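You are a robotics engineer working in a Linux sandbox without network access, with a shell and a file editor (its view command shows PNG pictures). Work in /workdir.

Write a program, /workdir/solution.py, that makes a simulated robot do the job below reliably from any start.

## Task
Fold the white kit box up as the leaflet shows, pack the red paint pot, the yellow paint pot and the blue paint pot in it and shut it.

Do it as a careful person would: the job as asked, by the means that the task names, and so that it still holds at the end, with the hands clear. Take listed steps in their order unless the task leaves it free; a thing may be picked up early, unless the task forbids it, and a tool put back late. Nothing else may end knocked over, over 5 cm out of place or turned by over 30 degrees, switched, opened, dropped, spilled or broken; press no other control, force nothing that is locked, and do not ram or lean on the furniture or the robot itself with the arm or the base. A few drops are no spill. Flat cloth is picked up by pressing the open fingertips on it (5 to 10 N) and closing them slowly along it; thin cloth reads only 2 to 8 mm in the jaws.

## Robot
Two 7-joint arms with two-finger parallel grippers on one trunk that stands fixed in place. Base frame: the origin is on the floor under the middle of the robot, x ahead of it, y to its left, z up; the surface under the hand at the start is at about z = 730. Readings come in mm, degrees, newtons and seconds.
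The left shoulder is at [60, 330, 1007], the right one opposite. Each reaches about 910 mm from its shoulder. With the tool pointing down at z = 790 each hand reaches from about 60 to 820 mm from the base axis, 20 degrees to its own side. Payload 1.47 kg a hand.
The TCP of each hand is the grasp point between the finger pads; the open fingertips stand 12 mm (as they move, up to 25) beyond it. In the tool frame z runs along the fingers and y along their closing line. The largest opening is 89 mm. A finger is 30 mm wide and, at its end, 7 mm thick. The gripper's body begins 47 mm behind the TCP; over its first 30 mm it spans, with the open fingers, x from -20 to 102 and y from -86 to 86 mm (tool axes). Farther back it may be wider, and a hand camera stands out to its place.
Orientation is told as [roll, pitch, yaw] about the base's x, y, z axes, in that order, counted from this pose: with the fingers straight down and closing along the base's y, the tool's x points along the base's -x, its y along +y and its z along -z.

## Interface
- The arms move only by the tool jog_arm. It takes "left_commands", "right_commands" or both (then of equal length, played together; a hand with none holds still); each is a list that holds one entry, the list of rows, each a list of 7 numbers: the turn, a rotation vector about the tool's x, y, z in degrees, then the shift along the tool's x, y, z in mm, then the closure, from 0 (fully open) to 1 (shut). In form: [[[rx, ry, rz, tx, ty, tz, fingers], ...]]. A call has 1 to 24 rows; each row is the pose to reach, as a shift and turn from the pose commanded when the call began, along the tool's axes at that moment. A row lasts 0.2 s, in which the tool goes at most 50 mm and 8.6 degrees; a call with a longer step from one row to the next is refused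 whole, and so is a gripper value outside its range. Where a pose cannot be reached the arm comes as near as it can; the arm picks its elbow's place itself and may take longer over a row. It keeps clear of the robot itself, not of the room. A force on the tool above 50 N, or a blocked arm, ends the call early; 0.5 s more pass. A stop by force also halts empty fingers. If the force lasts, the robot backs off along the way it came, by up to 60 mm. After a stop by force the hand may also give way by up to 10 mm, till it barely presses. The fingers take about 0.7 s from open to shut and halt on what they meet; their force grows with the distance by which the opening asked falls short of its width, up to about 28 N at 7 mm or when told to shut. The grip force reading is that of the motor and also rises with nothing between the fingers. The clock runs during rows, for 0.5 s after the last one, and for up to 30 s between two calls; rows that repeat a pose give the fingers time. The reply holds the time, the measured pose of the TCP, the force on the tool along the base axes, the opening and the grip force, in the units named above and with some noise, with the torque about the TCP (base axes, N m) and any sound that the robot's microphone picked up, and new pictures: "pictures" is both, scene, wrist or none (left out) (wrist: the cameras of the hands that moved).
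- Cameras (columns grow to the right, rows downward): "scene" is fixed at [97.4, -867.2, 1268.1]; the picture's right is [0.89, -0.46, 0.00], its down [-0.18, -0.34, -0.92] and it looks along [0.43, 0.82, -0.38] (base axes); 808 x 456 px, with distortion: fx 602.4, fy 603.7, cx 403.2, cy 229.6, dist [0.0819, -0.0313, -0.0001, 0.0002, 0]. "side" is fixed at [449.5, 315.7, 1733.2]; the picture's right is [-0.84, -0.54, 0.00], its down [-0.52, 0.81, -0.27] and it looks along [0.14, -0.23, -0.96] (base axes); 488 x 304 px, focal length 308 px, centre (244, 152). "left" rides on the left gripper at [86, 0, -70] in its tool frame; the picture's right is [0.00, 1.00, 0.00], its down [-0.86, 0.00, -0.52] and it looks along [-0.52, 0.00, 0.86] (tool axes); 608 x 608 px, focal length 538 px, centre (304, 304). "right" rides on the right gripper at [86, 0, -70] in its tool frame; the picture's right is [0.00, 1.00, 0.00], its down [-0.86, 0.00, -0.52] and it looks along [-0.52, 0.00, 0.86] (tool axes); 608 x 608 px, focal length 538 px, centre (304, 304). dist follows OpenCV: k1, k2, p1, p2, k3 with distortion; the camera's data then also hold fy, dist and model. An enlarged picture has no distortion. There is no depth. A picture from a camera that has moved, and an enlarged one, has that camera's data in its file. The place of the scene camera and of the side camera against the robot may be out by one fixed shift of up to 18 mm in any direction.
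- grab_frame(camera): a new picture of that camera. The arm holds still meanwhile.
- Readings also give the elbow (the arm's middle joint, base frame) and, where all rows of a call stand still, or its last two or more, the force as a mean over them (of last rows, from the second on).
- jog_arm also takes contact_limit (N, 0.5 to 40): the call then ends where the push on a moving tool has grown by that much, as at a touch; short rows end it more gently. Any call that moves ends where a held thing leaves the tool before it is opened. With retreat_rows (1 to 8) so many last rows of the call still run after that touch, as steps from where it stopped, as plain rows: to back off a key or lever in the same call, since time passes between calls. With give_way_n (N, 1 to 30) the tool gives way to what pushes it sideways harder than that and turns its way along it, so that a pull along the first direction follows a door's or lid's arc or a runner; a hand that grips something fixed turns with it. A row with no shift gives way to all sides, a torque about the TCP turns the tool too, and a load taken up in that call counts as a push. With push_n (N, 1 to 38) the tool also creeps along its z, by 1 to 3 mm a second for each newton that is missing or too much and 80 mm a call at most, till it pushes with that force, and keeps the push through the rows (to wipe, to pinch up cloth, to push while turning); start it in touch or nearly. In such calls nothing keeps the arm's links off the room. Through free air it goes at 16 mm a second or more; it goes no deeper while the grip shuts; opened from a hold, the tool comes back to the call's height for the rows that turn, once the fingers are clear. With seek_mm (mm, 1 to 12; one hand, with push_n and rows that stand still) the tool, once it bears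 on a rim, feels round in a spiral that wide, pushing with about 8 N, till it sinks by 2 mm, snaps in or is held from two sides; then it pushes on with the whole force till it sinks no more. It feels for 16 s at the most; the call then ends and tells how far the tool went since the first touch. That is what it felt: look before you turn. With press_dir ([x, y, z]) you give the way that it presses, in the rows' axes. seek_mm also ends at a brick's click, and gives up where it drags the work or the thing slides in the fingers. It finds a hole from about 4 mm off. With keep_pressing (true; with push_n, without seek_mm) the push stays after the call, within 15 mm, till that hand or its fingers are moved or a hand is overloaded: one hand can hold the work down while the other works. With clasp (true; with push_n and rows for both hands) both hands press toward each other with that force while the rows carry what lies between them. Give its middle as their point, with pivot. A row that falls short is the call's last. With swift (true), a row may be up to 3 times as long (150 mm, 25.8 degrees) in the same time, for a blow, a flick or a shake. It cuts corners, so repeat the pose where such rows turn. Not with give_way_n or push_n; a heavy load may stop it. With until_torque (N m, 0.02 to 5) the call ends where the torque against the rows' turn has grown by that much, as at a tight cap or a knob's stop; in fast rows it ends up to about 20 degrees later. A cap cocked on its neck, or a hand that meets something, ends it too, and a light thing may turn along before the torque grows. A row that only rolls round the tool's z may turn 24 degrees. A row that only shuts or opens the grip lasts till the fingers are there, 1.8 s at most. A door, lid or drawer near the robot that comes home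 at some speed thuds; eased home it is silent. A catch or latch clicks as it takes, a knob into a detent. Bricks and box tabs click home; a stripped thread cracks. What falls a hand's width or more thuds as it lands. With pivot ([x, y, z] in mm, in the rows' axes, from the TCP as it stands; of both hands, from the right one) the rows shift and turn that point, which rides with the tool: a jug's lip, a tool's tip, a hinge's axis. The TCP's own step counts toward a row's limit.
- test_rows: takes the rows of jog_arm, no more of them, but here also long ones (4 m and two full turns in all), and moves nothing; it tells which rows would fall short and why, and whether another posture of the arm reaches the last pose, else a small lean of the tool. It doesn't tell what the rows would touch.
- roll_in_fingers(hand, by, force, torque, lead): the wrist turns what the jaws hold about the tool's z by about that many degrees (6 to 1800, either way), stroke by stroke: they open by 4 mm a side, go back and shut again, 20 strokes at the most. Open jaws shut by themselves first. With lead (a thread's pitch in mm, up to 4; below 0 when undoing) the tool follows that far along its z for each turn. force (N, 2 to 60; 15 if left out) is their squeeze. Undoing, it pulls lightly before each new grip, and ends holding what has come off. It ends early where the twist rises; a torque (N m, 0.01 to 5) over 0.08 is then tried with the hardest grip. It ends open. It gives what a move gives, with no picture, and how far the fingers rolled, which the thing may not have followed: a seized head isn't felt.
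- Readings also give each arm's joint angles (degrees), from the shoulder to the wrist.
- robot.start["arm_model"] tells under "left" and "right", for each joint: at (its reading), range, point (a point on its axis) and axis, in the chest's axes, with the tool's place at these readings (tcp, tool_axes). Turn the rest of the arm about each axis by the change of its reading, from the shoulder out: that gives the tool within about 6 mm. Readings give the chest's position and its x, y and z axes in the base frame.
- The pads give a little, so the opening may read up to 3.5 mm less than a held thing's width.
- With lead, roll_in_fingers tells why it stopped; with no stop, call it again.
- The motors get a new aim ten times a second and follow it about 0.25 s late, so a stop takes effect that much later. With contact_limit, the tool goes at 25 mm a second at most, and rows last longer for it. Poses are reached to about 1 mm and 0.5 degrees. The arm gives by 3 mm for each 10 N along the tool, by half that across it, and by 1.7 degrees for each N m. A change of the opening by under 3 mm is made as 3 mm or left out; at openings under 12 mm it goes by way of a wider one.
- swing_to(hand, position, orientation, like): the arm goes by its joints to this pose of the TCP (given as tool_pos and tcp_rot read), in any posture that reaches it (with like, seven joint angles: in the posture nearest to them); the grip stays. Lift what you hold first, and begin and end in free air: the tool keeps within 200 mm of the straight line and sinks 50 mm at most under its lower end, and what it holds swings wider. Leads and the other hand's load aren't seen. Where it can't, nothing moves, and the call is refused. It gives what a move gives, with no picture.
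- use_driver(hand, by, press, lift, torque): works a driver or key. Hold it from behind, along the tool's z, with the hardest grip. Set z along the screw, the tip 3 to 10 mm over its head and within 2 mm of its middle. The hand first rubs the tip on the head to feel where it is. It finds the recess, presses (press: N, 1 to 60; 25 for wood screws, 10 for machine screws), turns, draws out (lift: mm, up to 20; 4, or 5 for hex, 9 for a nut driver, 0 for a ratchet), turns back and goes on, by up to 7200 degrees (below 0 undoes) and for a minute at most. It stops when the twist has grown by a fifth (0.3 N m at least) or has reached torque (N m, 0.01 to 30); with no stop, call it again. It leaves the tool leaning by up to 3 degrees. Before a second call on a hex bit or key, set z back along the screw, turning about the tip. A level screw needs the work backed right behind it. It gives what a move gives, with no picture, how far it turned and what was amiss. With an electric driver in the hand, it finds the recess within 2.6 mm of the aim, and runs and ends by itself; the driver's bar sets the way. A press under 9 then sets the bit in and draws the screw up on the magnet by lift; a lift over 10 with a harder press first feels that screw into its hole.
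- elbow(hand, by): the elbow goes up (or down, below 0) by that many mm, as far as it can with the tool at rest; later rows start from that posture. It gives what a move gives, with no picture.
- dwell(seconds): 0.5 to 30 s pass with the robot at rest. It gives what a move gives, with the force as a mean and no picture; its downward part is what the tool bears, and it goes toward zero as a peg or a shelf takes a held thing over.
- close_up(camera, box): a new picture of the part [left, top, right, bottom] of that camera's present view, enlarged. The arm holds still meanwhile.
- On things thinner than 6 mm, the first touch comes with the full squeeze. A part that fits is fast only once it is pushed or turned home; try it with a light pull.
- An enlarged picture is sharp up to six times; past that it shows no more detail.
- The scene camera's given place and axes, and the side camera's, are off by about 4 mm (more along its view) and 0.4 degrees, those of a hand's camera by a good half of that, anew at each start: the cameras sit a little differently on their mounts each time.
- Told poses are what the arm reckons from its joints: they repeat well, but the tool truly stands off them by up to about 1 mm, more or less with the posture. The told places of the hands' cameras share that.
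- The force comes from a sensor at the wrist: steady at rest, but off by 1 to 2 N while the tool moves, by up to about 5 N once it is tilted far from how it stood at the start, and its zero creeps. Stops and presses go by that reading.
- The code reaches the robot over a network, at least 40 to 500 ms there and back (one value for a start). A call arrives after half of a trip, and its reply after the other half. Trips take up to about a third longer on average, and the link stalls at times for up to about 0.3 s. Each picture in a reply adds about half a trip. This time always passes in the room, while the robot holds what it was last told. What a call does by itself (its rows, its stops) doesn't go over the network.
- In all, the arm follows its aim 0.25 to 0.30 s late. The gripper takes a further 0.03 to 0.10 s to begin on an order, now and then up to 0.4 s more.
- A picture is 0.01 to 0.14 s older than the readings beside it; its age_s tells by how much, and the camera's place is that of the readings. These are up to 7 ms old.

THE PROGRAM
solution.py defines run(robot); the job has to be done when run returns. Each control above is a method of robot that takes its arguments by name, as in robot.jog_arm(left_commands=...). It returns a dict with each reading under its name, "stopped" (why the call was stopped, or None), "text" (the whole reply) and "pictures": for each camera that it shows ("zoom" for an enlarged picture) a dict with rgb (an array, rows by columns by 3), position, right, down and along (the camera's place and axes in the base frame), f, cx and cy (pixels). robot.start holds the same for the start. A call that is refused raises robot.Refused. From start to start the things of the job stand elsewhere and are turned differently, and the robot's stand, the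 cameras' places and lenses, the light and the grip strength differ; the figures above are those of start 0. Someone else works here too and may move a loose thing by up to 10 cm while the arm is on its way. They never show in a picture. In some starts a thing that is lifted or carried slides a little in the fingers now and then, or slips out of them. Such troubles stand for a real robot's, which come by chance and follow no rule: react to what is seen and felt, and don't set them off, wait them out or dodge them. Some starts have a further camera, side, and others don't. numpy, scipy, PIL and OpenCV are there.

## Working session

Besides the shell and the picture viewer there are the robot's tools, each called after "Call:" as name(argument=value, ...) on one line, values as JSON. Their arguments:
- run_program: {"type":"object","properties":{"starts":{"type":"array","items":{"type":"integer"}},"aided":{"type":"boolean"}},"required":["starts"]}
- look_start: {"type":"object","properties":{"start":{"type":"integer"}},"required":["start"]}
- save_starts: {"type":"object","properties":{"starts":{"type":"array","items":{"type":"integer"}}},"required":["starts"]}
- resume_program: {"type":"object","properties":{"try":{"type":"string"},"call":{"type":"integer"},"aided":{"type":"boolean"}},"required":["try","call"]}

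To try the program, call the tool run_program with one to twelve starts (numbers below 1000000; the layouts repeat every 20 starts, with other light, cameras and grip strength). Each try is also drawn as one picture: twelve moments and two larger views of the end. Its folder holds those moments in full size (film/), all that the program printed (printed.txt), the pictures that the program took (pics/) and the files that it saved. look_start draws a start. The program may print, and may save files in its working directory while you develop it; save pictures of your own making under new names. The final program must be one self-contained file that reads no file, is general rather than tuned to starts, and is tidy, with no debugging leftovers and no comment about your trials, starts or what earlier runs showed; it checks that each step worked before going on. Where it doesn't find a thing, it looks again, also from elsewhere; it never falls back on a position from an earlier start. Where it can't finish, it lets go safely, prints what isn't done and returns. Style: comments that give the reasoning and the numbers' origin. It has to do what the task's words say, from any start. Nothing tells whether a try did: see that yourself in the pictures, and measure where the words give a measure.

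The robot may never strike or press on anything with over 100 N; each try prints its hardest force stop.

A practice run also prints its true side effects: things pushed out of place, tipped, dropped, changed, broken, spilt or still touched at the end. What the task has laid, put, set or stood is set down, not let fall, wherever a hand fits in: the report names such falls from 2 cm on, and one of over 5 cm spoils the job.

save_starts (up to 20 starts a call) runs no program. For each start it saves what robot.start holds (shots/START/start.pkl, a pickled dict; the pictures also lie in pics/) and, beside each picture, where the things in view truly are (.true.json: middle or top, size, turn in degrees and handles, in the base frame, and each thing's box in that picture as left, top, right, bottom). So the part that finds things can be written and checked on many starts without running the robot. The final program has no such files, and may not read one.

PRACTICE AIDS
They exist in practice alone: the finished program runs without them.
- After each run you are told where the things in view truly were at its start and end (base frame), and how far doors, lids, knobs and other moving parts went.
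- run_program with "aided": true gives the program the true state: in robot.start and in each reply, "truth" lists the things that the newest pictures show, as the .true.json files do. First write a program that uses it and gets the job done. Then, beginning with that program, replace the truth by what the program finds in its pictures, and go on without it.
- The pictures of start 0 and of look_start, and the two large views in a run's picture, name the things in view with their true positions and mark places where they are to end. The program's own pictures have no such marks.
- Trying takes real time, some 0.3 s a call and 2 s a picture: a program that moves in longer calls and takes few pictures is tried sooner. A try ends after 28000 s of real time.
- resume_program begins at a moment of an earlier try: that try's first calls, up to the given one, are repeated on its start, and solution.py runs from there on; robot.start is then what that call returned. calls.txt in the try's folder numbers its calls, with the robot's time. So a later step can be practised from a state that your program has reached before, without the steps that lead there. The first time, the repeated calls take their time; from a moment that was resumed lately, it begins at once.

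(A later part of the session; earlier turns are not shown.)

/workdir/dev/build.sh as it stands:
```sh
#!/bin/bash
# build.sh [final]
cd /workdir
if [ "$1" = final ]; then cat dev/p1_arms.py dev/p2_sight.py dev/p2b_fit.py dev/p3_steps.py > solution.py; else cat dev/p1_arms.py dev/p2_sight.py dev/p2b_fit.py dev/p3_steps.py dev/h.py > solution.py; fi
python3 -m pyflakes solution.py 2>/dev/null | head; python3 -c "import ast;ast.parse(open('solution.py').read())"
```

```bash
cd /workdir && sed -n 1,430p dev/p3_steps.py
```

```text
# ------------------------------------------------------------------------- looking, holding, sliding

class Job:
    """The robot and what it knows of the table."""

    def __init__(self, robot):
        self.robot, self.reply = robot, robot.start
        self.hands = {name: Hand(self, name) for name in ("left", "right")}
        self.box = self.table = None
        self.pots = {}
        self.unsure = {}        # creases worked since the last look, and the angles expected of them

    def call(self, control, **arguments):
        try:
            self.reply = getattr(self.robot, control)(**arguments)
        except self.robot.Refused as refusal:
            raise Trouble(f"{control} was refused: {refusal}") from refusal
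        return self.reply

    def place(self, side):
        return Place(self, self.box.centre, self.box.yaw, side)


def overlook(job, side, spot=None):
    """A picture from high over one hand's half of the table; it covers 700 mm square."""
    place = Place(job, spot or (530.0, 300.0 if side > 0 else -180.0), 0.0, side)
    place.worker.face(place.origin, place.tool(90, SIGHT_SLANT), 620.0)
    return Picture(place.worker)


def watch(place, from_afar=False):
    """The working hand looks at the box from its own side, clear of the other hand."""
    if from_afar:
        place.worker.face(place.point(0, 215), place.tool(90, 52), 430.0)
    else:
        place.worker.face(place.point(0, 92), place.tool(90, 35), 400.0)


def look(job, hand):
    """Find the box anew, and measure the creases that have been worked. Returns how far it has gone."""
    before = job.box
    box = fit_box(Picture(hand), before, job.unsure)
    if box is None:
        place = job.place(hand.side)
        hand.face(place.point(0, 60), place.tool(90, 42), 580.0)
        box = fit_box(Picture(hand), before, {**before.angles, **job.unsure})
    if box is None:
        raise Trouble("the box is not to be seen")
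    job.box, job.unsure = box, {}
    return box.distance(before)


def approach(job, side, hover, from_afar=False):
    """Bring the holding hand to hover(place); the other sees that the box is still there then."""
    place = job.place(side)
    watch(place, from_afar)
    place.holder.travel(*hover(place))
    if look(job, place.worker) > 20.0:
        raise Trouble("the box has been moved")
    return job.place(side)


def hold(job, side, u, v, newtons, against=(0, 0)):
    """Pin the card to the table at (u, v) with the shut fingers, leaning away from the other hand.

    The finger is also braced against a push that will come from that direction, which doubles
    what friction holds."""
    def hover(place):
        # The 2 degrees keep the tip from landing dead flat, which jolts.
        axes = place.holder.lean_to_reach([place.point(u, v), place.point(u, v - 10, 90)], place.tool(180, -30, -2))
        return place.point(u, v - 10, 85), axes, 0.0

    place = approach(job, side, hover, from_afar=v > LID_V)
    hand = place.holder
    low = CARD + HALF_WIDE * abs(hand.axes[2, 0]) + HALF_THICK * abs(hand.axes[2, 1])
    if hand.go([(place.point(u, v, low + 4), hand.axes, 0.0)], touch=6.0):
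        raise Trouble("something is in the holding hand's way")
    # An arm that is 40 mm from its aim counts as blocked.
    newtons = min(newtons, 29.0 / np.linalg.norm(hand.give() @ UP))
    hand.press(newtons * UP - 0.22 * newtons * (against[0] * place.u + against[1] * place.v))
    if look(job, place.worker) > 20.0:
        raise Trouble("the box has been moved")
    return job.place(side)


def release(hand):
    hand.unpress()
    hand.shift(75.0 * UP)


def pinch(job, side, spot, tool, least):
    """The holding hand takes a standing wall between its pads; `least` is what that must read."""
    place = approach(job, side, lambda at: (at.point(*spot) + 65.0 * UP, at.tool(tool[0]), 32.0), from_afar=True)
    hand = place.holder
    hand.go([(place.point(*spot) + 45.0 * UP, place.tool(*tool), 32.0)])
    if hand.go([(place.point(*spot), hand.axes, 32.0)], touch=5.0):
        raise Trouble("the fingers have landed on the wall")
    hand.grip(0.0, to_carry=True)
    if not least < hand.read("width") < least + 9.0:
        raise Trouble("the fingers have missed the wall")
    return place


def pinch_front(job):
    """From the robot's side, which leaves the room over the box to the lid."""
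    return pinch(job, job.box.side, (-15, -83, 31), (180, 0, -45), 5.0)


def unpinch(hand, width=30.0):
    """Leaning and turning in one move can flip the wrist, so the hand then comes upright."""
    hand.grip(width)
    hand.shift(72.0 * UP)
    upright = turn(UP, hand.lean_and_yaw(hand.axes)[1]) @ DOWN_POSE
    hand.go([(hand.aim(), hand.lean_to_reach([hand.aim()], upright), width)])


def way_to(box, centre):
    """The box's poses, 16 mm apart, on its way to stand square at that spot."""
    goal = box.moved(centre, 0.0)
    return [box.moved(box.centre + share * (goal.centre - box.centre), (1 - share) * box.yaw)
            for share in np.linspace(0.0, 1.0, int(box.distance(goal) / 16.0) + 2)]


def slide(job, take_hold, centre):
    """Slide the box over the table, by a wall, to stand square at that spot."""
    for _ in range(3):
        if job.box.distance(job.box.moved(centre, 0.0)) < 18.0:
            return
        place = take_hold(job)
        hand, way = place.holder, way_to(job.box, centre)
        turns = [turn(UP, box.yaw - job.box.yaw) for box in way]
        hand.go([(np.append(box.centre, TABLE) + rotation @ (hand.aim() - place.origin), rotation @ hand.axes, 0.0)
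                 for box, rotation in zip(way, turns)])
        job.box = way[-1]
        job.unsure = {name: job.box.angles[name] for name in ("near side", "far side")}
        unpinch(hand)
        watch(job.place(place.side), from_afar=True)
        look(job, place.worker)
    raise Trouble("the box does not follow the hand")


def stations(job):
    """Where the box is to stand for its walls, and where for its lid.

    Along x: with its base just on the table, no nearer than the elbows can fold (430), and with
    200 mm free behind it for a hand. Along y: so that an upright hand, which reaches 690 mm,
    gets behind the far side and the far wing, and the other hand across to hold the card."""
    x = max(job.table.edge + 115.0, min(430.0, job.table.back - 200.0))
    aside = np.sqrt(max(690.0 ** 2 - (x + 105.0) ** 2, 100.0 ** 2))
    return (x, 190.0), (x, 30.0 if job.box.side > 0 else min(190.0, aside - 62.0))


# ----------------------------------------------------------------------------------------- folding

class Edge:
    """The shut fingers, narrow side first, at the cut edge of a flap that lies on the table.

    `a` counts from the crease out to the fingers' leading face. Only this side bites on the edge:
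    the pads and the fingers' backs slope, and ride up over it."""

    def __init__(self, hand, crease, out, length, axes):
        self.hand, self.crease, self.out, self.length = hand, crease, out, length
        self.across = np.cross(UP, out)
        # A corner leads: a tip that lies flat on the table chatters as it slides, up to a force stop.
        self.axes = turn(self.across, -1.2) @ turn(out, 4.0) @ axes
        self.floor, self.free = 0.0, hand.force()

    def at(self, a, z, bias=0.0):
        return self.crease + self.out * (a + HALF_WIDE) + UP * z + bias, self.axes, 0.0

    def where(self):
        tip = self.hand.tip() - self.crease
        return tip @ self.out - HALF_WIDE, tip[2]

    def push(self):
        return (self.hand.force() - self.free) @ self.out

    def lower(self, a, z):
        """Go down to that height, gently since a quick landing jolts. Returns the height aimed at:
        close to its shoulder, the arm stands up to 4 mm off its aim."""
        self.hand.go([self.at(a, z + 8)], 20, settle=2)
        self.free = self.hand.force()
        z -= self.where()[1] - (z + 8)
        self.hand.go([self.at(a, z + over) for over in (5, 3, 2, 1, 0)], settle=1)
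        return z

    def feel_floor(self):
        """The card is 2.7 mm thick and the arm true to 1 mm, so the height is taken by touch."""
        a = self.length - 2 * HALF_WIDE - 8.0
        self.hand.travel(*self.at(a, 90))
        self.lower(a, 0.5)
        self.floor = self.where()[1] - CARD
        self.hand.go([self.at(a, 10), self.at(self.length + 8, 10)], 20)

    def load(self, edge, z, newtons):
        """Go down beside the edge and push on it. Returns where it is and how far the arm yields."""
        hand = self.hand
        hand.go([self.at(edge - 1.5, self.lower(edge + 8, z))], 4.0, settle=1)
        for _ in range(7):
            if self.push() > newtons - 1.8:
                return self.where()[0], hand.aim() - hand.tip()
            if self.push() < 2.0:
                hand.shift(-3.0 * self.out, settle=1)
            else:
                drag = (hand.force() - self.free) @ self.across * self.across
                hand.shift(-hand.give() @ (1.1 * (newtons - self.push()) * self.out - drag), 3.0, settle=1)
        raise Trouble("the fingers do not find the card's edge")

    def prise(self, aside):
        """Lift a short flap to 50 degrees. Returns how far its crease is from where it was seen.

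        An unbroken crease resists with 5 N at the edge, and friction there is about 0.45: with
        15 N of push the edge rides up on the fingertip. It slips off near 20 degrees, but then
        stays far enough up for the finger's side to bear on it."""
        hand, length, edge, crease = self.hand, self.length, self.length, self.crease
        for newtons in (15.0, 17.0, 19.0):
            self.crease = crease
            edge, bias = self.load(edge, self.floor - 0.6, newtons)
            give = hand.give()
            hand.go([self.at(edge - length * (1 - cos(t)), self.floor + length * sin(t),
                             bias - give @ (newtons * (cos(t) - 1) * self.out + (newtons * sin(t) - min(0.26 * t, 5.0)) * UP))
                     for t in np.linspace(0, 34, 8)[1:]])
            hand.go([self.at(edge + 8, 0.4 * length), self.at(edge + 8, 9, aside)], 10)
            self.crease = crease + aside
            edge, bias = self.load(edge - 1, self.floor + 1, newtons - 7)
            offset = edge - length * cos(9.6)
            hand.go([self.at(offset + length * cos(t), self.floor + 1 + length * (sin(t) - sin(6)), bias)
                     for t in np.linspace(6, 50, 9)[1:]], settle=1)
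            if self.push() > 2.0:
                return offset
            hand.go([self.at(edge + 9, self.where()[1] + 3), self.at(edge + 9, 9)], 15)
        raise Trouble("the flap slips off the fingers")

    def sweep(self, offset, start, angle, seconds):
        """Carry a raised flap on to that angle, let the crease relax there, and leave it."""
        radius, give = 0.79 * self.length, self.hand.give()

        def on(t):
            bias = -3.5 * give @ (sin(t) * self.out - cos(t) * UP)      # a broken crease resists with 3.5 N
            if t < 90:      # the finger's side bears on the edge; from upright on, its tip on the face
                return self.at(offset + self.length * cos(t) + CARD / 2 * sin(t),
                               min(radius, self.length * sin(t) - 7), bias)
            return self.at(offset + radius * cos(t) + CARD / 2 * sin(t), radius * sin(t) + CARD / 2 * (1 - cos(t)), bias)

        self.hand.go([on(t) for t in np.linspace(start, angle, 12)], settle=1)
        self.hand.job.call("dwell", seconds=seconds)
        self.hand.go([on(t) for t in np.linspace(angle, 70, 6)[1:]] + [self.at(offset + 0.6 * self.length, 95)], 25)


# name: where the card is held, where the crease is worked, how far the fingers step along it once
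# the flap is up (away from the holder, or toward the middle), the way the flap points, its length,
# the tool's yaw (camera over the card, save where the holder is), the angle to bend it to, the
# seconds to keep it there, and the least angle at which it has to stay.
# The sides can go no farther, since their ears then meet the card; they stay at 84. The wings stay
# at 95 and so slip into the box. The flap stays at 55: the lid has no catch, and only a flap that
# springs against the front wall keeps it down.
FLAPS = {
    "near side": ((10, -55), (-SIDE_U, 5), 35, (-1, 0), 53.0, 180, 146, 8.0, 76),
    "far side": ((-30, -55), (SIDE_U, 5), 35, (1, 0), 53.0, 0, 146, 8.0, 76),
    "flap": ((0, 195), (0, FLAP_V), 0, (0, 1), 45.7, 270, 100, 0.5, 44),
    "far wing": ((-35, 195), (WING_U, 268), -12, (1, 0), 44.6, 0, 166, 3.0, 88),
    "near wing": ((35, 195), (-WING_U, 268), -12, (-1, 0), 44.6, 180, 166, 3.0, 88),
}


def fold_flap(job, name):
    """Stand up a side, a wing or the lid's flap."""
    held, crease, aside, out, length, yaw, angle, seconds, least = FLAPS[name]
    on_lid = held[1] > LID_V
    # The left hand works the sides, unless the elbow would have to fold to less than 230 mm.
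    cramped = np.linalg.norm(job.box.points([(-175.0, 0.0)])[0, :2] - job.hands["left"].shoulder[:2]) < 230.0
    side = job.box.side if on_lid else -1 if cramped and name == "near side" else 1
    place = hold(job, side, *held, 33.0, out)
    for _ in range(3):
        edge = Edge(place.worker, place.point(*crease), out[0] * place.u + out[1] * place.v, length, place.tool(yaw))
        start, job.unsure = job.box.angles[name], {name: least + 7.0}
        if start < 35.0:
            edge.feel_floor()
            edge.sweep(edge.prise(aside * place.v), 60.0, angle, seconds)
        elif start < least:
            edge.crease = edge.crease + aside * place.v
            place.worker.travel(*edge.at(length * cos(start) + 12, 90))
            place.worker.go([edge.at(length * cos(start) + 12, length * sin(start) - 14)], 20)
            edge.sweep(0.0, start, angle + 3.0, seconds + 2.0)
        watch(place, on_lid)
        look(job, place.worker)
        if job.box.angles[name] >= least:
            return release(place.holder)
        place = job.place(side)
    raise Trouble(f"the {name} stays at {job.box.angles[name]:.0f} degrees")


def fingertip(axes):
    """The corners of the shut fingers' lowest 20 mm, from their tip."""
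    sections = ((HALF_WIDE, HALF_THICK, 0), (HALF_WIDE, HALF_THICK, 20), (8, 12.5, 8.5), (8, 12.5, 20))
    return np.array([(x * wide, y * thick, -up) for wide, thick, up in sections for x in (1, -1) for y in (1, -1)]) @ axes.T


def sweep_ear(place, sign):
    """Swing an ear round to 167 degrees, so that it stays at about 88: any farther in, and the
    inner wall would come down on its top edge.

    The fingers lean away from the holder and push low down: a push near the top would tip the
    side inward and wedge the ear's lower corner on the card."""
    hand = place.worker
    axes = hand.lean_to_reach([place.point(sign * 145, 130, 13), place.point(sign * 75, 40, 13)], place.tool(270, 20))

    def on(t, clear=0.0):
        along, normal = place.axes @ [-sign * sin(t), cos(t), 0], place.axes @ [sign * cos(t), sin(t), 0]
        # The crease resists most at first, so the fingers begin far out on the ear.
        spot = place.point(sign * (SIDE_U + 1.5), EAR_V, 13) + (46.0 - t / 20.0) * along
        return spot + normal * (CARD / 2 + clear - (fingertip(axes) @ normal).min()), axes, 0.0

    first = on(-10, 20.0)                       # the ear may be bent back, and its side lean out
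    hand.travel(first[0] + 75.0 * UP, axes, 0.0)
    hand.go([first], 20)
    if np.linalg.norm(hand.tip() - first[0]) > 4.0:
        raise Trouble("the fingers have landed on an ear")
    hand.go([on(t, -1.0) for t in np.linspace(0, 167, 18)], 25, settle=4)
    back = [on(t) for t in np.linspace(167, 80, 6)[1:]]
    hand.go(back + [(back[-1][0] + 75.0 * UP, axes, 0.0)], 25)


def fold_ears(job, end):
    """Fold in the two ears at the "back" or "front"."""
    side = job.box.side if end == "back" else -job.box.side
    # An ear's 5 N would turn the box about a lighter hold, or one farther from it.
    place = hold(job, side, 0, -25, 32.0)
    for which, sign in SIGNS.items():
        name = f"{which} {end} ear"
        if job.box.angles[name] < 75.0:
            job.unsure = {f"{which} side": 76.0, name: 88.0}
            sweep_ear(job.place(side), sign)
            watch(place)
            look(job, place.worker)
        if job.box.angles[name] < 75.0:
            raise Trouble(f"the {name} does not stay in")
    release(place.holder)


def square_sides(job, place):
    """Folding the ears pushes the sides out, and their creases let them stay so: push them back."""
    hand = place.worker
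    for which, sign in SIGNS.items():
        if job.box.angles[f"{which} side"] > 81.0:
            continue
        job.unsure[f"{which} side"] = 85.0
        out = sign * place.u
        axes = hand.lean_to_reach([place.point(sign * 140, -20, 30)], place.tool(180))
        spot = place.point(sign * SIDE_U, 40, 38) - out * (fingertip(axes) @ out).min()
        hand.travel(spot + 30.0 * out + 55.0 * UP, axes, 0.0)
        hand.go([(spot + 30.0 * out, axes, 0.0)])
        hand.go([(spot, axes, 0.0)], 8, settle=1)
        hand.go([(spot + 15.0 * out, axes, 0.0), (spot + 15.0 * out + 55.0 * UP, axes, 0.0)], 25)
    watch(place)
    look(job, hand)
    if min(job.box.angles["near side"], job.box.angles["far side"]) < 78.0:
        raise Trouble("a side stands too far out for the front wall")


def prise_front(place):
    """Lift the long front flap's edge some 20 mm. Returns the place of the front wall's crease.

    Pushed end on, the flap buckles at the wall top with the front wall still flat, so the edge
    is led round that crease, the push growing from 11 to 17 N as friction allows."""
    hand, length = place.worker, WALL_HIGH + WALL_TOP + INNER_WALL
    edge = Edge(hand, place.point(0, WALL_V), place.v, length, place.tool(90))
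    edge.feel_floor()
    end, bias = edge.load(length, edge.floor - 0.6, 10.0)
    give, push = hand.give(), edge.push()

    def on(t, newtons):
        a = WALL_HIGH + WALL_TOP * cos(t / 2) + INNER_WALL * cos(t) + CARD / 2 * sin(t)
        z = WALL_TOP * sin(t / 2) + INNER_WALL * sin(t) + CARD / 2 * (1 - cos(t))
        slope = t - min(t / 3, 17.0)
        force = (newtons * cos(slope) - push) * edge.out + newtons * sin(slope) * UP
        return edge.at(end - length + a, edge.floor + z, bias - give @ force)

    hand.go([on(*point) for point in ((3, 11), (8, 13), (14, 15), (20, 16), (27, 17), (34, 17), (41, 17),
                                      (48, 16), (55, 15), (62, 15))], 8, settle=1)
    lifted = edge.push() > 2.5
    hand.go([on(55, 6), edge.at(100, 42), edge.at(125, 42), edge.at(125, 60)], 12)
    if not lifted:
        raise Trouble("the front flap slips off the fingers")
    return edge.crease + edge.out * (end - length + 0.8) + UP * edge.floor


# Ways of the inner fingertip: out from the front wall's crease, up, the tool's lean, the opening.
# The leaning fingers go under the flap and raise it. They rise steeply at first, since its edge may
# catch on the step in a finger's back, 14 mm above the tip, and must then be able to follow.
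GO_UNDER = ((106, 6, 37, 0), (99, 21, 37, 0), (90, 31, 37, 0))
STAND_UP = ((78, 41, 37, 0), (62, 54, 37, 0), (42, 66, 37, 0), (20, 78, 37, 0), (0, 84, 37, 0),
            (-18, 87, 37, 20), (-36, 84, 37, 44))
# A wall that has been up before leans at 40 to 50 degrees; the outer finger alone stands it up.
STAND_UP_AGAIN = ((-4, 125, 37, 85), (-4, 76, 37, 85), (-40, 85, 37, 85), (-63, 94, 37, 85), (-40, 84, 37, 56))
# Astride the wall, the inner finger draws the inner wall down. It slides toward the crease as it goes
# and so pulls the wall against the outer finger: a wall pushed inward levers the ears into the way.
ROLL_OVER = ((-46, 73, 37, 62), (-47, 63, 37, 63), (-44, 54, 35, 57), (-40.5, 46, 29, 49.5), (-36, 39, 21, 41.5),
             (-31, 32, 12, 34.5), (-25, 27, 4, 27.5), (-18, 26, 0, 20))


def roll_over(place, flat):
    """Raise the front wall and turn its inner wall in. Ends with the wall between the fingers."""
    hand = place.worker
    # 35 mm off the middle, where the palm comes to lie once the hand leans along the wall.
    crease = (prise_front(place) if flat else place.point(0, WALL_V)) + 35.0 * place.u

    def poses(*way):
        return [(crease + place.v * (a + width / 2 * cos(lean)) + UP * (z - width / 2 * sin(lean)),
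                 place.tool(180, lean), width) for a, z, lean, width in way]

    if flat:
        hand.go(poses((128, 60, 37, 0), (128, 6, 37, 0)), 20, settle=1)
        free = hand.force()
        hand.go(poses(*GO_UNDER), 8)
        if np.linalg.norm(hand.force() - free) > 14.0:
            raise Trouble("the fingers have not got under the front flap")
    hand.go(poses(*(STAND_UP if flat else STAND_UP_AGAIN)), 10 if flat else 20, settle=1)
    hand.go(poses(*ROLL_OVER), 5, settle=1)
    if np.linalg.norm(hand.tip() - hand.aim()) > 16.0:
        raise Trouble("the inner wall does not go down")
    middle = crease - 3.5 * place.v
    hand.go([(middle + 30.0 * UP, place.tool(180, 0, -20), 20.0), (middle + 28.0 * UP, place.tool(180, 0, -45), 20.0),
             (middle + 22.0 * UP, place.tool(180, 0, -45), 18.0)], 10, settle=1)


def press_wall(hand):
    """Press the wall top flat with the edge of the palm. Returns the clicks heard.

    With the hand leaning 45 degrees along the wall, the palm meets the top when the tips are 21 mm up."""
```

```bash
cd /workdir && sed -n 431,849p dev/p3_steps.py
```

```text
    free, clicks = hand.force() * [1, 1, 0], 0
    hand.unloaded = hand.aim()
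    for newtons in (8.0, 14.0, 20.0, 25.0, 29.0, 32.0, 35.0, 37.0):     # the tabs take about 27 N
        hand.shift(-hand.give() @ (newtons * UP - (hand.force() - free)), 3, settle=2)
        clicks += hand.job.reply["text"].count("click")
    clicks += hand.job.call("dwell", seconds=8.0)["text"].count("click")
    spot, hand.unloaded = hand.unloaded, None
    hand.go([(spot + 1.0 * UP, hand.axes, hand.width)], 5, settle=1)
    unpinch(hand)
    return clicks


def fold_front(job):
    """Raise the front wall, roll its inner wall over the ears and click the tabs into their slots."""
    side = -job.box.side
    square_sides(job, hold(job, side, 0, -50, 30.0, (0, 0.6)))
    place = job.place(side)
    job.unsure = {"front wall": 50.0, "wall top": 35.0, "inner wall": 75.0}     # should the tabs not take
    roll_over(place, flat=job.box.angles["front wall"] < 25.0)
    # One full squeeze brings the tabs over their slots. The pads stick, so after it they only guide.
    place.worker.grip(0.0)
    if place.worker.read("width") > 14.0:       # the two walls with an ear between them read 9
        raise Trouble("the inner wall has not turned in")
    place.worker.grip(7.0)
    if press_wall(place.worker) < 2:
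        raise Trouble("the front wall's tabs have not clicked home")
    job.box = job.box.bent({"wall top": 87.0, "inner wall": 93.0, "near front ear": 90.0, "far front ear": 90.0})
    job.unsure = {"front wall": 90.0, "near side": 89.0, "far side": 89.0}
    watch(place)
    look(job, place.worker)
    if job.box.angles["front wall"] < 82.0:
        raise Trouble("the front wall does not stay up")
    release(place.holder)


# ---------------------------------------------------------------------------------------- the pots

# In the box, clear of each other, of the fingers, and of where the wings and the flap come down.
# The last three are spares, for when a pot has come down elsewhere.
POT_SPOTS = ((47, 28), (-47, 28), (0, -22), (50, -22), (-50, -22), (0, 30))
POT_GRIP = 6.0                                  # the fingertips' height over a pot's bottom


def find_pots(job, colours=POTS):
    """Look over the table for these pots, from other spots too if one is hidden."""
    found = {}
    for side, spot in ((-1, None), (-1, (640.0, -260.0)), (-1, (500.0, 30.0)), (1, None)):
        if spot:
            overlook(job, 1)
        found.update(overlook(job, side, spot).pots())
        if all(colour in found for colour in colours):
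            return job.pots.update(found)
    raise Trouble("a paint pot is not to be seen")


def pot_tool(job, hand, spot):
    """Camera toward the shoulder: a lean for reach is then about the closing line, and the pads
    stay upright on the pot. In the box, the fingers close along the nearest wall."""
    out, (u, v) = spot - hand.shoulder, np.abs(job.box.local(spot))
    yaw = hand.side * max(hand.side * np.degrees(np.arctan2(out[1], out[0])) + 12.0, -10.0)
    if u < SIDE_U and v < WALL_V:
        yaw = job.box.yaw + (90.0 * hand.side if WALL_V - v < SIDE_U - u else 0.0)
    return hand.lean_to_reach([spot + 10.0 * UP, spot + 100.0 * UP], turn(UP, yaw) @ DOWN_POSE)


def pot_grip(spot, axes):
    return spot + UP * (POT_GRIP + HALF_WIDE * abs(axes[2, 0]) + POT_RADIUS * abs(axes[2, 1]))


def holds_pot(hand):
    return 2 * POT_RADIUS - 7.0 < hand.read("width") < 2 * POT_RADIUS + 5.0 and hand.width < 2 * POT_RADIUS - 7.0


def hover_over(job, hand, colour):
    """Bring the hand over a pot, and see from there that the pot has not been moved meanwhile."""
    for _ in range(4):
        pot = job.pots[colour]
        hand.travel(pot + 95.0 * UP, pot_tool(job, hand, pot), OPENING)
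        seen = Picture(hand).pots()
        job.pots.update(seen)
        if colour not in seen:
            find_pots(job, [colour])
        elif np.linalg.norm(seen[colour] - pot) < 12.0:
            return
    raise Trouble(f"the {colour} pot does not stay in its place")


def pick_pot(job, hand, colour):
    grip = pot_grip(job.pots[colour] + CARD * UP, hand.axes)
    hand.go([(grip + 55.0 * UP, hand.axes, 66.0)], 15)
    if hand.go([(grip, hand.axes, 66.0)], touch=5.0):
        raise Trouble(f"the fingers have met something over the {colour} pot")
    hand.grip(30.0, to_carry=True)
    if not holds_pot(hand):
        raise Trouble(f"the fingers have missed the {colour} pot")
    hand.pot = colour


def set_down(hand, spot):
    """Lower the pot until it stands, since it may have slid in the fingers, and only then let go."""
    grip = pot_grip(spot, hand.axes)
    hand.go([(grip + (hand.aim() - grip)[2] * UP, hand.axes, hand.width)])
    if not holds_pot(hand):
        raise Trouble("the pot has slipped from the fingers")
    if hand.go([(grip - 5.0 * UP, hand.axes, hand.width)], touch=4.0) and hand.tip()[2] > grip[2] + 22.0:
        raise Trouble("something is under the pot")
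    hand.go([(hand.tip() + 0.5 * UP, hand.axes, hand.width)])
    hand.pot = None
    hand.grip(58.0)
    hand.shift(85.0 * UP)
    hand.grip(OPENING)


def pot_hand(job, colour):
    return job.hands["right" if job.pots[colour][1] < 280.0 else "left"]


def work_area(job):
    """On the plan: where the blank and the low parts of the hands have still to pass."""
    box, (for_walls, for_lid) = job.box, stations(job)

    def strip(at, half, v, to_v):
        return cells(at.points([(half, v), (half, to_v), (-half, to_v), (-half, v)]))

    outlines = []
    if box.angles["front wall"] < 80.0:
        outlines += [cells(slab.reshape(-1, 3)) for at in way_to(box, for_walls) for slab in at.slabs()]
        box = box.moved(for_walls, 0.0)
        outlines += [strip(box, 160, -160, 160), strip(box, 90, -300, 0)]       # the roll-over's knuckles
    for at in way_to(box, for_lid):
        outlines += [strip(at, 110, -110, 350), strip(at, 140, 140, 300)]
    outlines += [strip(at, 180, 240, 290), strip(at, 20, 300, 390)]             # the fingers round the lid
    return fill(PLAN.shape[:2], outlines)


def clear_way(job):
    """Set aside the pots that stand in the way of the folding."""
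    for _ in range(7):
        overlook(job, 1)
        find_pots(job)
        from_work = clearance(1 - work_area(job))
        in_way = [colour for colour, pot in job.pots.items() if not in_box(job, pot)
                  and from_work[tuple(np.round(cells(pot)[::-1]).astype(int))] < POT_RADIUS + 10.0]
        if not in_way:
            return
        colour = in_way[0]
        hand = pot_hand(job, colour)
        # The nearest spot within easy reach that has room for the fingers all round.
        room = np.minimum(from_work, clearance(job.table.bare))
        for other in set(POTS) - {colour}:
            room = np.minimum(room, np.linalg.norm(PLAN - job.pots[other], axis=2) - POT_RADIUS - 10.0)
        reach = np.linalg.norm((PLAN - hand.shoulder)[..., :2], axis=2)
        cost = (np.linalg.norm(PLAN - job.pots[colour], axis=2) + 50.0 * np.maximum(55.0 - room, 0.0)
                + 5.0 * np.maximum(reach - 680.0, 0.0) + 5.0 * np.maximum(300.0 - reach, 0.0))
        spot = PLAN[np.unravel_index(cost.argmin(), cost.shape)]
        hover_over(job, hand, colour)
        pick_pot(job, hand, colour)
        hand.shift((POT_HIGH + 10.0) * UP, 20)
        axes = pot_tool(job, hand, spot)
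        hand.go([(pot_grip(spot, axes) + (POT_HIGH + 10.0) * UP, axes, hand.width)])
        set_down(hand, spot)
    raise Trouble("there is no room for the pots")


def in_box(job, pot):
    """Whether a pot stands where the wings (5 mm in from the sides) and the flap will miss it."""
    u, v = job.box.local(pot)
    return job.box.angles["front wall"] > 80.0 and abs(u) < 60.0 and -38.0 < v < 52.0


def free_spot(job, colour):
    """The first spot in the box with room for a pot and for the fingers before and behind it."""
    others = np.array([job.box.local(job.pots[other]) for other in POTS if other != colour])

    def room(spot):
        across, along = np.abs(others - spot).T
        return min(np.hypot(across, np.maximum(along - 20.0, 0.0)).min(), 2 * POT_RADIUS + 4.0)

    return max(POT_SPOTS, key=room)


def pack(job, colour):
    """Set a pot into the box and see it stand there."""
    hand = pot_hand(job, colour)
    watch(job.place(-hand.side), from_afar=True)
    hover_over(job, hand, colour)
    if in_box(job, job.pots[colour]):
        return
    pick_pot(job, hand, colour)
    over, spot = WALL_HIGH + 20.0, [free_spot(job, colour)]     # the front wall is 58 mm high, and a pot may slide
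    hand.shift(over * UP, 20)
    for _ in range(3):
        goal = job.box.points(spot)[0] + CARD * UP
        axes = hand.lean_to_reach([goal, goal + 100.0 * UP], turn(UP, job.box.yaw) @ DOWN_POSE)
        hand.go([(pot_grip(goal, axes) + over * UP, axes, hand.width)], 45.0)
        if look(job, job.place(-hand.side).worker) < 6.0:
            break
    set_down(hand, job.box.points(spot)[0] + CARD * UP)
    seen = Picture(hand).pots()
    job.pots.update(seen)
    if colour not in seen or not in_box(job, seen[colour]):
        raise Trouble(f"the {colour} pot does not stand in the box")


def count_pots(job):
    """See all three pots in the box at once, before the lid hides them."""
    place = job.place(job.box.side)
    for _ in range(3):
        watch(job.place(-place.side), from_afar=True)
        watch(place)
        look(job, place.worker)
        seen = Picture(place.worker).pots()
        missing = [colour for colour in POTS if colour not in seen or not in_box(job, seen[colour])]
        if not missing:
            return
        find_pots(job, missing)
        pack(job, missing[0])
    raise Trouble(f"the {missing[0]} pot is not in the box")


# ----------------------------------------------------------------------------------------- the lid

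def on_lid(wall, lid, r, flap=0.0, s=0.0):
    """(v, z) of a point on the outside of the lid, r from its crease, or s on along its flap,
    and the outward normal there; wall, lid and flap are the three creases' angles."""
    point = np.array([WALL_V, CARD / 2])
    for length, t in ((WALL_HIGH, wall), (r, wall + lid), (s, wall + lid + flap)):
        point = point + length * np.array([cos(t), sin(t)])
    normal = np.array([sin(t), -cos(t)])
    return point + CARD / 2 * normal, normal


def upper_finger(place, point, normal, lean, width, bias=0.0):
    """The pose at which the upper finger of a hand that leans along v touches that point."""
    up = np.array([-np.sign(lean) * cos(lean), abs(sin(lean))])
    pad = point if up @ normal > 0 else point - HALF_THICK * up
    return place.point(0, *(pad - up * width / 2)) + bias, place.tool(180, lean, -2), width


def raise_lid(job):
    """Break the lid's two creases, so that it stays off the table and a hand can get under it.

    One hand tips the box by its front wall, the other slips under the lid and carries it over."""
    place = pinch_front(job)
    hand, holder, job.unsure = place.worker, place.holder, {"back wall": 37.0, "lid": 12.0}
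    wedge, level = place.tool(180, 37, -2), (holder.aim(), holder.axes, 0.0)
    hand.travel(place.point(0, 365, 100), wedge, 0.0)
    hand.go([(place.point(0, 365, 10), wedge, 0.0)])
    pivot, tip = place.point(0, -WALL_V - CARD / 2), turn(place.u, 9.0 * place.side)
    holder.go([(pivot + tip @ (level[0] - pivot), tip @ level[1], 0.0)], 2, settle=1)
    hand.go([(place.point(0, 305, 10), wedge, 0.0), (place.point(0, 285, 35), wedge, 0.0)], 20)
    holder.go([level], 2, settle=1)

    def under(wall, lid):
        return upper_finger(place, *on_lid(wall, lid, 143.0), 37, 0.0)

    hand.go([under(wall, 0) for wall in range(20, 91, 10)] + [under(90, lid) for lid in (10, 20, 30, 36)], 20, settle=1)
    hand.go([under(90, 20)] + [under(wall, 0) for wall in (90, 75, 60, 45, 30)] + [(place.point(0, 310, 110), wedge, 0.0)])
    hand.go([(place.point(0, 370, 130), wedge, 0.0)])
    holder.grip(18.0)
    holder.shift(-9.0 * UP, 5, settle=1)
    press_wall(holder)                          # each pinch has squeezed the wall top up by 3 degrees
    watch(place, from_afar=True)
    look(job, hand)
    if job.box.angles["back wall"] + job.box.angles["lid"] < 30.0:
        raise Trouble("the lid has not come up")


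def shut_lid(job):
    """One hand brings the lid over; the other backs the front wall and tucks the flap in."""
    side = job.box.side
    if job.box.angles["back wall"] + job.box.angles["lid"] < 30.0:
        raise_lid(job)

    def before_wall(at, v, z):
        return upper_finger(at, np.array([v, z]), np.array([-1.0, 0.0]), -52, 40.0)

    place = approach(job, side, lambda at: before_wall(at, -125, 130), from_afar=True)
    hand, tucker, job.unsure = place.worker, place.holder, {"back wall": 88.0, "lid": 93.0}
    job.box = job.box.bent({"back wall": 55.0, "lid": 56.0, "flap": 70.0})      # should the lid spring back
    backing = before_wall(place, -88.5, 46)
    tucker.go([before_wall(place, -120, 46), backing], 25)

    # Open by 62 mm, the upper finger carries the lid while the lower one backs the back wall.
    def astride(wall, lid, r, lean=31.0, newtons=0.0):
        return upper_finger(place, *on_lid(wall, lid, r), lean, 62.0, -newtons * hand.give() @ UP)

    def bearing(lid, newtons):
        run = on_lid(90, lid, 57.0)[0] - [88.3, 47.0]       # from the lower finger on the back wall
        return astride(90, lid, 57.0, np.degrees(np.arctan2(run[1], -run[0])), newtons)

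    def tuck(lid, flap, s, newtons):
        point, normal = on_lid(90, lid, LID_LONG, flap, s)
        return upper_finger(place, point, normal, -52, 40.0, -newtons * tucker.give() @ place.axes @ [0, *normal])

    first = astride(25, 10, 130)
    hand.travel(first[0] + 70.0 * place.v + 30.0 * UP, first[1], 62.0)
    hand.go([first] + [astride(wall, 15, 130) for wall in (35, 50, 60, 70, 80, 90)]
            + [astride(90, lid, r) for lid, r in ((25, 125), (35, 115), (45, 95), (53, 75), (60, 60), (66, 57))], 15, settle=1)
    # Bent to 110 degrees, the flap's edge clears the double wall; its push then draws the lid down.
    tucker.go([before_wall(place, -125, 50), before_wall(place, -130, 110), tuck(66, 45, 32, 0)], 20, settle=1)
    for part in (((66, 58, 32, 0), (66, 70, 32, 2)), ((66, 80, 31, 3.5), (67, 90, 30, 5)),
                 ((68, 100, 29, 5.5), (69, 110, 28, 6)), ((73, 110, 28, 6), (76, 110, 28, 6), (77.5, 109, 27.5, 6))):
        tucker.go([tuck(*point) for point in part], 6, settle=1)
    hand.go([bearing(72, 3.0), bearing(79, 3.0)], 5, settle=1)
    tucker.shift(-20.0 * place.v, 5, settle=1)
    tucker.go([before_wall(place, -110, 46), backing], 12)
    hand.go([bearing(83, 4.0), bearing(87, 5.0), bearing(91, 6.0), bearing(92, 10.0)], 3, settle=1)
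    job.call("dwell", seconds=12.0)             # the lid's crease relaxes while it is held
    hand.shift(10.0 * UP + 3.0 * place.v, 3)
    hand.shift(60.0 * UP, 20)
    tucker.shift(-40.0 * place.v + 30.0 * UP)
    watch(place, from_afar=True)
    # Seen slantwise from a corner, a lid that has risen stands out against the table.
    tucker.face(place.point(0, 0, 30), job.place(-side).tool(45, 48, -12), 360.0)
    look(job, tucker)
    if job.box.angles["back wall"] + job.box.angles["lid"] < 175.0:
        raise Trouble("the lid does not stay down")


# ----------------------------------------------------------------------------------------- the job

def raise_arms(job):
    """Start both arms from one posture, elbow up and the last joint mid-range."""
    for side in (1, -1):
        place = Place(job, (500.0, 330.0 if side > 0 else -200.0), 0.0, side)
        rotation = Rotation.from_matrix(place.tool(90, SIGHT_SLANT) @ DOWN_POSE).as_euler("xyz", degrees=True)
        job.call("swing_to", hand=place.worker.name, position=place.point(0, 0, 450).tolist(),
                 orientation=rotation.tolist(), like=[0.0, 0.0, 0.0, 90.0, 0.0, 80.0, -90.0])
        place.worker.sync()


def survey(job):
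    """Find the blank, the pots and the table's bounds, and learn how the cameras sit."""
    pictures = [overlook(job, 1), overlook(job, -1)]
    job.box = find_blank(pictures)
    calibrate(job, pictures)
    find_pots(job)
    job.table = TableTop(pictures, job.box, job.pots)


def calibrate(job, pictures):
    """A camera's error turns with the hand and the blank does not: two yaws tell them apart."""
    pictures = list(pictures)
    for side in (1, -1):
        place = job.place(side)
        watch(place)
        pictures.append(Picture(place.worker))
        place.worker.face(place.point(0, 92), place.tool(180, 12, -SIGHT_SLANT), 400.0)
        pictures.append(Picture(place.worker))
        overlook(job, side)
    job.box = fit_mounts(pictures, job.box)


def let_go(job):
    """Take all load off, set a held pot back where it was, and lift the hands clear, the holding one last."""
    for hand in sorted(job.hands.values(), key=lambda hand: (hand.unloaded is not None, -hand.width)):
        try:
            hand.unpress()
            colour, hand.pot = hand.pot, None
            if colour and holds_pot(hand):
                hand.travel(hand.aim() + 30.0 * UP, hand.axes, hand.width)
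                set_down(hand, job.pots[colour])
            if hand.aim()[2] < TABLE + 85.0 and hand.read("width") > 1.5:
                unpinch(hand, min(hand.read("width") + 25.0, OPENING))
            elif hand.aim()[2] < TABLE + 85.0:
                hand.shift(-70.0 * hand.axes[:, 2], 10)
        except Trouble as trouble:
            print(f"While letting go, {trouble}.")


def pinch_side(job):
    return pinch(job, -1, (-98, 0, 20), (270,), 0.5)


def at_station(station, step, *arguments):
    """The step, done with the box at that station; if it stands elsewhere, it is slid there."""
    def placed(job):
        centre = stations(job)[station]
        if job.box.distance(job.box.moved(centre, 0.0)) > 30.0:
            clear_way(job)
            slide(job, (pinch_side, pinch_front)[station], centre)
        step(job, *arguments)
    return placed


STEPS = [
    ("bring the arms up", raise_arms),
    ("find the things", survey),
    ("clear the way", clear_way),
    ("fold up the near side", lambda job: fold_flap(job, "near side")),
    ("fold up the far side", at_station(0, fold_flap, "far side")),
    ("fold in the back ears", at_station(0, fold_ears, "back")),
    ("fold in the front ears", at_station(0, fold_ears, "front")),
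    ("keep the way clear", clear_way),
    ("fold and lock the front wall", at_station(0, fold_front)),
    ("fold up the lid's flap", at_station(1, fold_flap, "flap")),
    ("fold up the far wing", at_station(1, fold_flap, "far wing")),
    ("fold up the near wing", at_station(1, fold_flap, "near wing")),
    *((f"pack the {colour} pot", lambda job, colour=colour: pack(job, colour)) for colour in POTS),
    ("count the pots", count_pots),
    ("shut the lid", at_station(1, shut_lid)),
]


def run(robot):
    job = Job(robot)
    for number, (what, step) in enumerate(STEPS):
        for _ in range(3):
            try:
                step(job)
                break
            except Trouble as trouble:
                print(f"Could not {what}: {trouble}.")
                let_go(job)
        else:
            print("Not done: " + ", ".join(what for what, _ in STEPS[number:]) + ".")
            return
    print("The box is folded, packed and shut.")
```

```bash
cd /workdir && cat dev/h.py; cat dev/sum.sh; echo 'USE_TRUTH=False; RESUME=None; LAST=99; TRIES=3' > dev/opts.py; dev/build.sh final; tail -5 solution.py
```

```text
# ======================= test harness (not part of the program) =======================
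import sys as _sys, pickle as _pk, os as _os, time as _time
np.set_printoptions(suppress=True,precision=1,linewidth=200)
_log=open('log.txt','w'); _views=open('views.pkl','wb'); _S=dict(calls=0,truth={},job=None,fresh=set())
def log(*a): print(*[round(float(x),1) if isinstance(x,float) else x for x in a],file=_log,flush=True)
def _who():
    f=_sys._getframe(2); out=[]
    while f and len(out)<2:
        n=f.f_code.co_name
        if n not in('shift','grip','travel','_go','<lambda>','run','face'): out.append(n)
        f=f.f_back
    return '<'.join(out)
class _Robot:
    def __init__(s,r): s._r=r; s.start=dict(r.start); s.Refused=r.Refused
    def __getattr__(s,k):
        def f(**a):
            r=getattr(s._r,k)(**a); _S['calls']+=1; _S['last']=r
            if r.get('truth'): _S['truth'].update({t['name']:t for t in r['truth']}); _S['fresh']={t['name'] for t in r['truth']}
            if k not in('grab_frame','close_up'):
                for l in r['text'].split('\n'):
                    h=l.split(':')[0]
                    if not (h in ('time','chest position','chest axes') or h.startswith(('left_','right_')) or 'joints allow' in h or 'as much as was asked' in l or 'of its own' in l): log('  NOTE',l[:200],*([r['left_wrist_force'],r['right_wrist_force']] if l.startswith('stopped') else []))
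            return r
        return f
_SPH=np.array([(0,0,10,16),(0,0,-20,20),(0,25,-42,26),(0,-25,-42,26),(0,15,-72,38),(0,-15,-72,38),(-10,0,-105,48),(0,0,-150,48),(0,0,-200,50),(0,0,-247,55),(95,0,-80,30),(70,0,-110,16),(48,0,-130,16)],float)
_go0=Hand.go
def _go(s,way,step=30.0,settle=0,touch=None):
    o=[h for h in s.job.hands.values() if h is not s][0]; op,oa=o.measured(); Q=op+_SPH[:,:3]@oa.T
    best=min((np.linalg.norm((p+_SPH[:,:3]@a.T)[:,None]-Q[None],axis=2)-_SPH[:,3][:,None]-_SPH[:,3][None]).min() for p,a,w in s.spread(way,step))
    try: return _go0(s,way,step,settle,touch)
    finally:
        b=s.job.box; t=s.tip()-TABLE*UP
        if b is not None: P=s.job.place(b.side); t=P.axes.T@(s.tip()-P.origin)
        log(f" {_S['calls']} {s.name[0]} {_who()}",t,'F',s.force(),'w',float(s.read('width')),'q',s.read('joint angles').round().astype(int)[[3,5,6]],f'CLOSE {best:.0f}' if best<20 else '',*([_S['truth'].get('white kit box '+k,{}).get('now') for k in('front wall','wall top','inner wall','left front ear','right front ear')] if 'press_wall' in _who() or 'roll' in _who() or 'fold_front' in _who() else []))
Hand.go=_go
_SHORT={'near side':'NS','far side':'FS','near back ear':'NBE','far back ear':'FBE','near front ear':'NFE','far front ear':'FFE','front wall':'FW','wall top':'WT','inner wall':'IW','back wall':'BW','lid':'LID','near wing':'NW','far wing':'FWG','flap':'LF'}
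def _show(b): return f"({b.centre[0]:.1f},{b.centre[1]:.1f},{b.yaw:.1f}) "+' '.join(f'{v}={b.angles[k]:.0f}' for k,v in _SHORT.items() if abs(b.angles[k])>0.6)
def _tname(k,side): return 'white kit box '+k.replace('near','left' if side>0 else 'right').replace('far','right' if side>0 else 'left').replace('wing','lid wing').replace('flap','lid flap')
def _true_box(before=None):
    T=_S['truth']
    if 'white kit box' not in T: return None
    b=T['white kit box']; yaw=b['yaw']; side=1 if abs(yaw)<90 else -1; yaw=(yaw+90)%180-90
    A=dict(before.angles) if before else dict.fromkeys(PANELS,0.0)
    for k in _SHORT:
        n=k.replace('near','left' if side>0 else 'right').replace('far','right' if side>0 else 'left').replace('wing','lid wing').replace('flap','lid flap')
        if 'white kit box '+n in _S['fresh']: A[k]=float(T['white kit box '+n]['now'])
    P=[T['white kit box '+k].get('pivot') for k in('front wall','back wall','lid') if 'white kit box '+k in _S['fresh'] and (k!='lid' or abs(A['back wall'])<1)]
    if len(P)>1:
        d=(np.array(P[-1])-P[0])*side; y2=np.degrees(np.arctan2(-d[0],d[1]))
        if np.hypot(*d[:2])>150: yaw=float(np.clip(y2,yaw-0.5,yaw+0.5))
    return Box(b['centre'][:2],yaw,side,A)
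_pic0=Picture.__init__
def _pic(s,hand):
    _pic0(s,hand); job=hand.job; d=dict(_S['last']['pictures'][hand.name]); d['rgb']=cv2.imencode('.png',np.asarray(d['rgb']))[1]
    t=_true_box(job.box); b=job.box; f=_sys._getframe(1)
    pack_=lambda b:None if b is None else (b.centre,b.yaw,b.side,b.angles)
    _pk.dump(dict(call=_S['calls'],hand=hand.name,who=_who(),data=d,reply={k:v for k,v in job.reply.items() if k not in('pictures','truth')},width={n:h.width for n,h in job.hands.items()},true=pack_(t),prior=pack_(b),bent=dict(job.unsure),mount=hand.mount.copy(),pots={c:_S['truth'][c+' paint pot']['centre'] for c in POTS if c+' paint pot' in _S['fresh']},step=_S.get('step')),_views); _views.flush()
Picture.__init__=_pic
_fit0=fit_box
def fit_box(picture,before,unsure):
    t0=_time.process_time(); f=_fit0(picture,before,unsure); t=_true_box(before)
    if f is None: log('LOOK',_S['calls'],'NONE', 'TRUE '+_show(t) if t else ''); return None
    if t is None: log('LOOK',_S['calls'],_show(f)); return f
    bad=np.linalg.norm(f.centre-t.centre)>3.5 or abs(f.yaw-t.yaw)>1.3 or any(abs(f.angles[k]-t.angles[k])>6 for k in unsure if k in _SHORT and _tname(k,t.side) in _S['fresh'])
    log('LOOK',_S['calls'],_show(t),'err',f.centre-t.centre,round(f.yaw-t.yaw,1),*[f'{_SHORT[k]}:{f.angles[k]:.0f}' for k in unsure if k in _SHORT],'MISFIT' if bad else '')
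    return t if bad and USE_TRUTH else f
def _wrap(n,what,step):
    def f(job):
        _S['step']=what; log('STEP',n,what,'call',_S['calls'],'t',job.reply['time'])
        try: return step(job)
        except Trouble as e: log('TROUBLE',e); raise
    return f
exec(open('/workdir/dev/opts.py').read())
STEPS=[(w,_wrap(n,w,s)) for n,(w,s) in enumerate(STEPS)]
_run0=run
def run(robot):
    r=_Robot(robot)
    base=_pk.load(open('/workdir/shots/0/start.pkl','rb'))
    for k in('arm_model','chest position'): r.start.setdefault(k,base[k])
    job=Job(r); first=0
    if RESUME:
        c=[(_pk.load(open(f'/workdir/runs/{old}/state{first}.pkl','rb')),first,old) for old,first in (RESUME if isinstance(RESUME,list) else [RESUME])]
        st,first,old=min(c,key=lambda e:sum(np.abs(np.array(e[0]['reply'][k])-r.start[k]).sum() for k in('left_tool_pos','right_tool_pos','left_joint angles','right_joint angles')) if 'left_tool_pos' in r.start else 0); log('RESUMED',old,first)
        job.box=Box(*st['box']); job.pots=st['pots']; job.unsure=st.get('unsure',{}); job.table=TableTop.__new__(TableTop); job.table.__dict__.update(st['table']); _S['calls']=st['calls']
        for n,h in job.hands.items(): h.__dict__.update(st['hands'][n])
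        job.reply=st['reply']
    for n,(what,step) in list(enumerate(STEPS))[first:LAST+1]:
        if job.table: _pk.dump(dict(box=(job.box.centre,job.box.yaw,job.box.side,job.box.angles),pots=job.pots,unsure=job.unsure,table=job.table.__dict__,calls=_S['calls'],reply={k:v for k,v in job.reply.items() if k not in('pictures','truth')},hands={k:{a:v for a,v in h.__dict__.items() if a!='job'} for k,h in job.hands.items()}),open(f'state{n}.pkl','wb'))
        for k in range(TRIES):
            try: step(job); break
            except Trouble as e:
                print(f'Could not {what}: {e}.')
                if k<TRIES-1: let_go(job)
        else:
            log('FAILED',what); return
        if n==1: log('TABLE',job.table.edge,job.table.back,stations(job),job.pots,[h.mount for h in job.hands.values()])
    log('DONE t',job.reply['time'])
if 'INJECT' in globals(): exec(INJECT)
#!/bin/bash
# sum.sh run-number [tail lines on failure]: one block per start
for d in /workdir/runs/$1_start*; do echo "== $(basename $d)"; grep -E "TROUBLE|FAILED|DONE|NOTE|CLOSE|MISFIT|NONE" $d/log.txt | cut -c1-${3:-150} | tail -${4:-12}; if ! grep -q DONE $d/log.txt; then tail -${2:-8} $d/log.txt | cut -c1-150; else grep -E "LOOK|TRUE" $d/log.txt | tail -2; fi; done; date +%H:%M
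                let_go(job)
        else:
            print("Not done: " + ", ".join(what for what, _ in STEPS[number:]) + ".")
            return
    print("The box is folded, packed and shut.")
```

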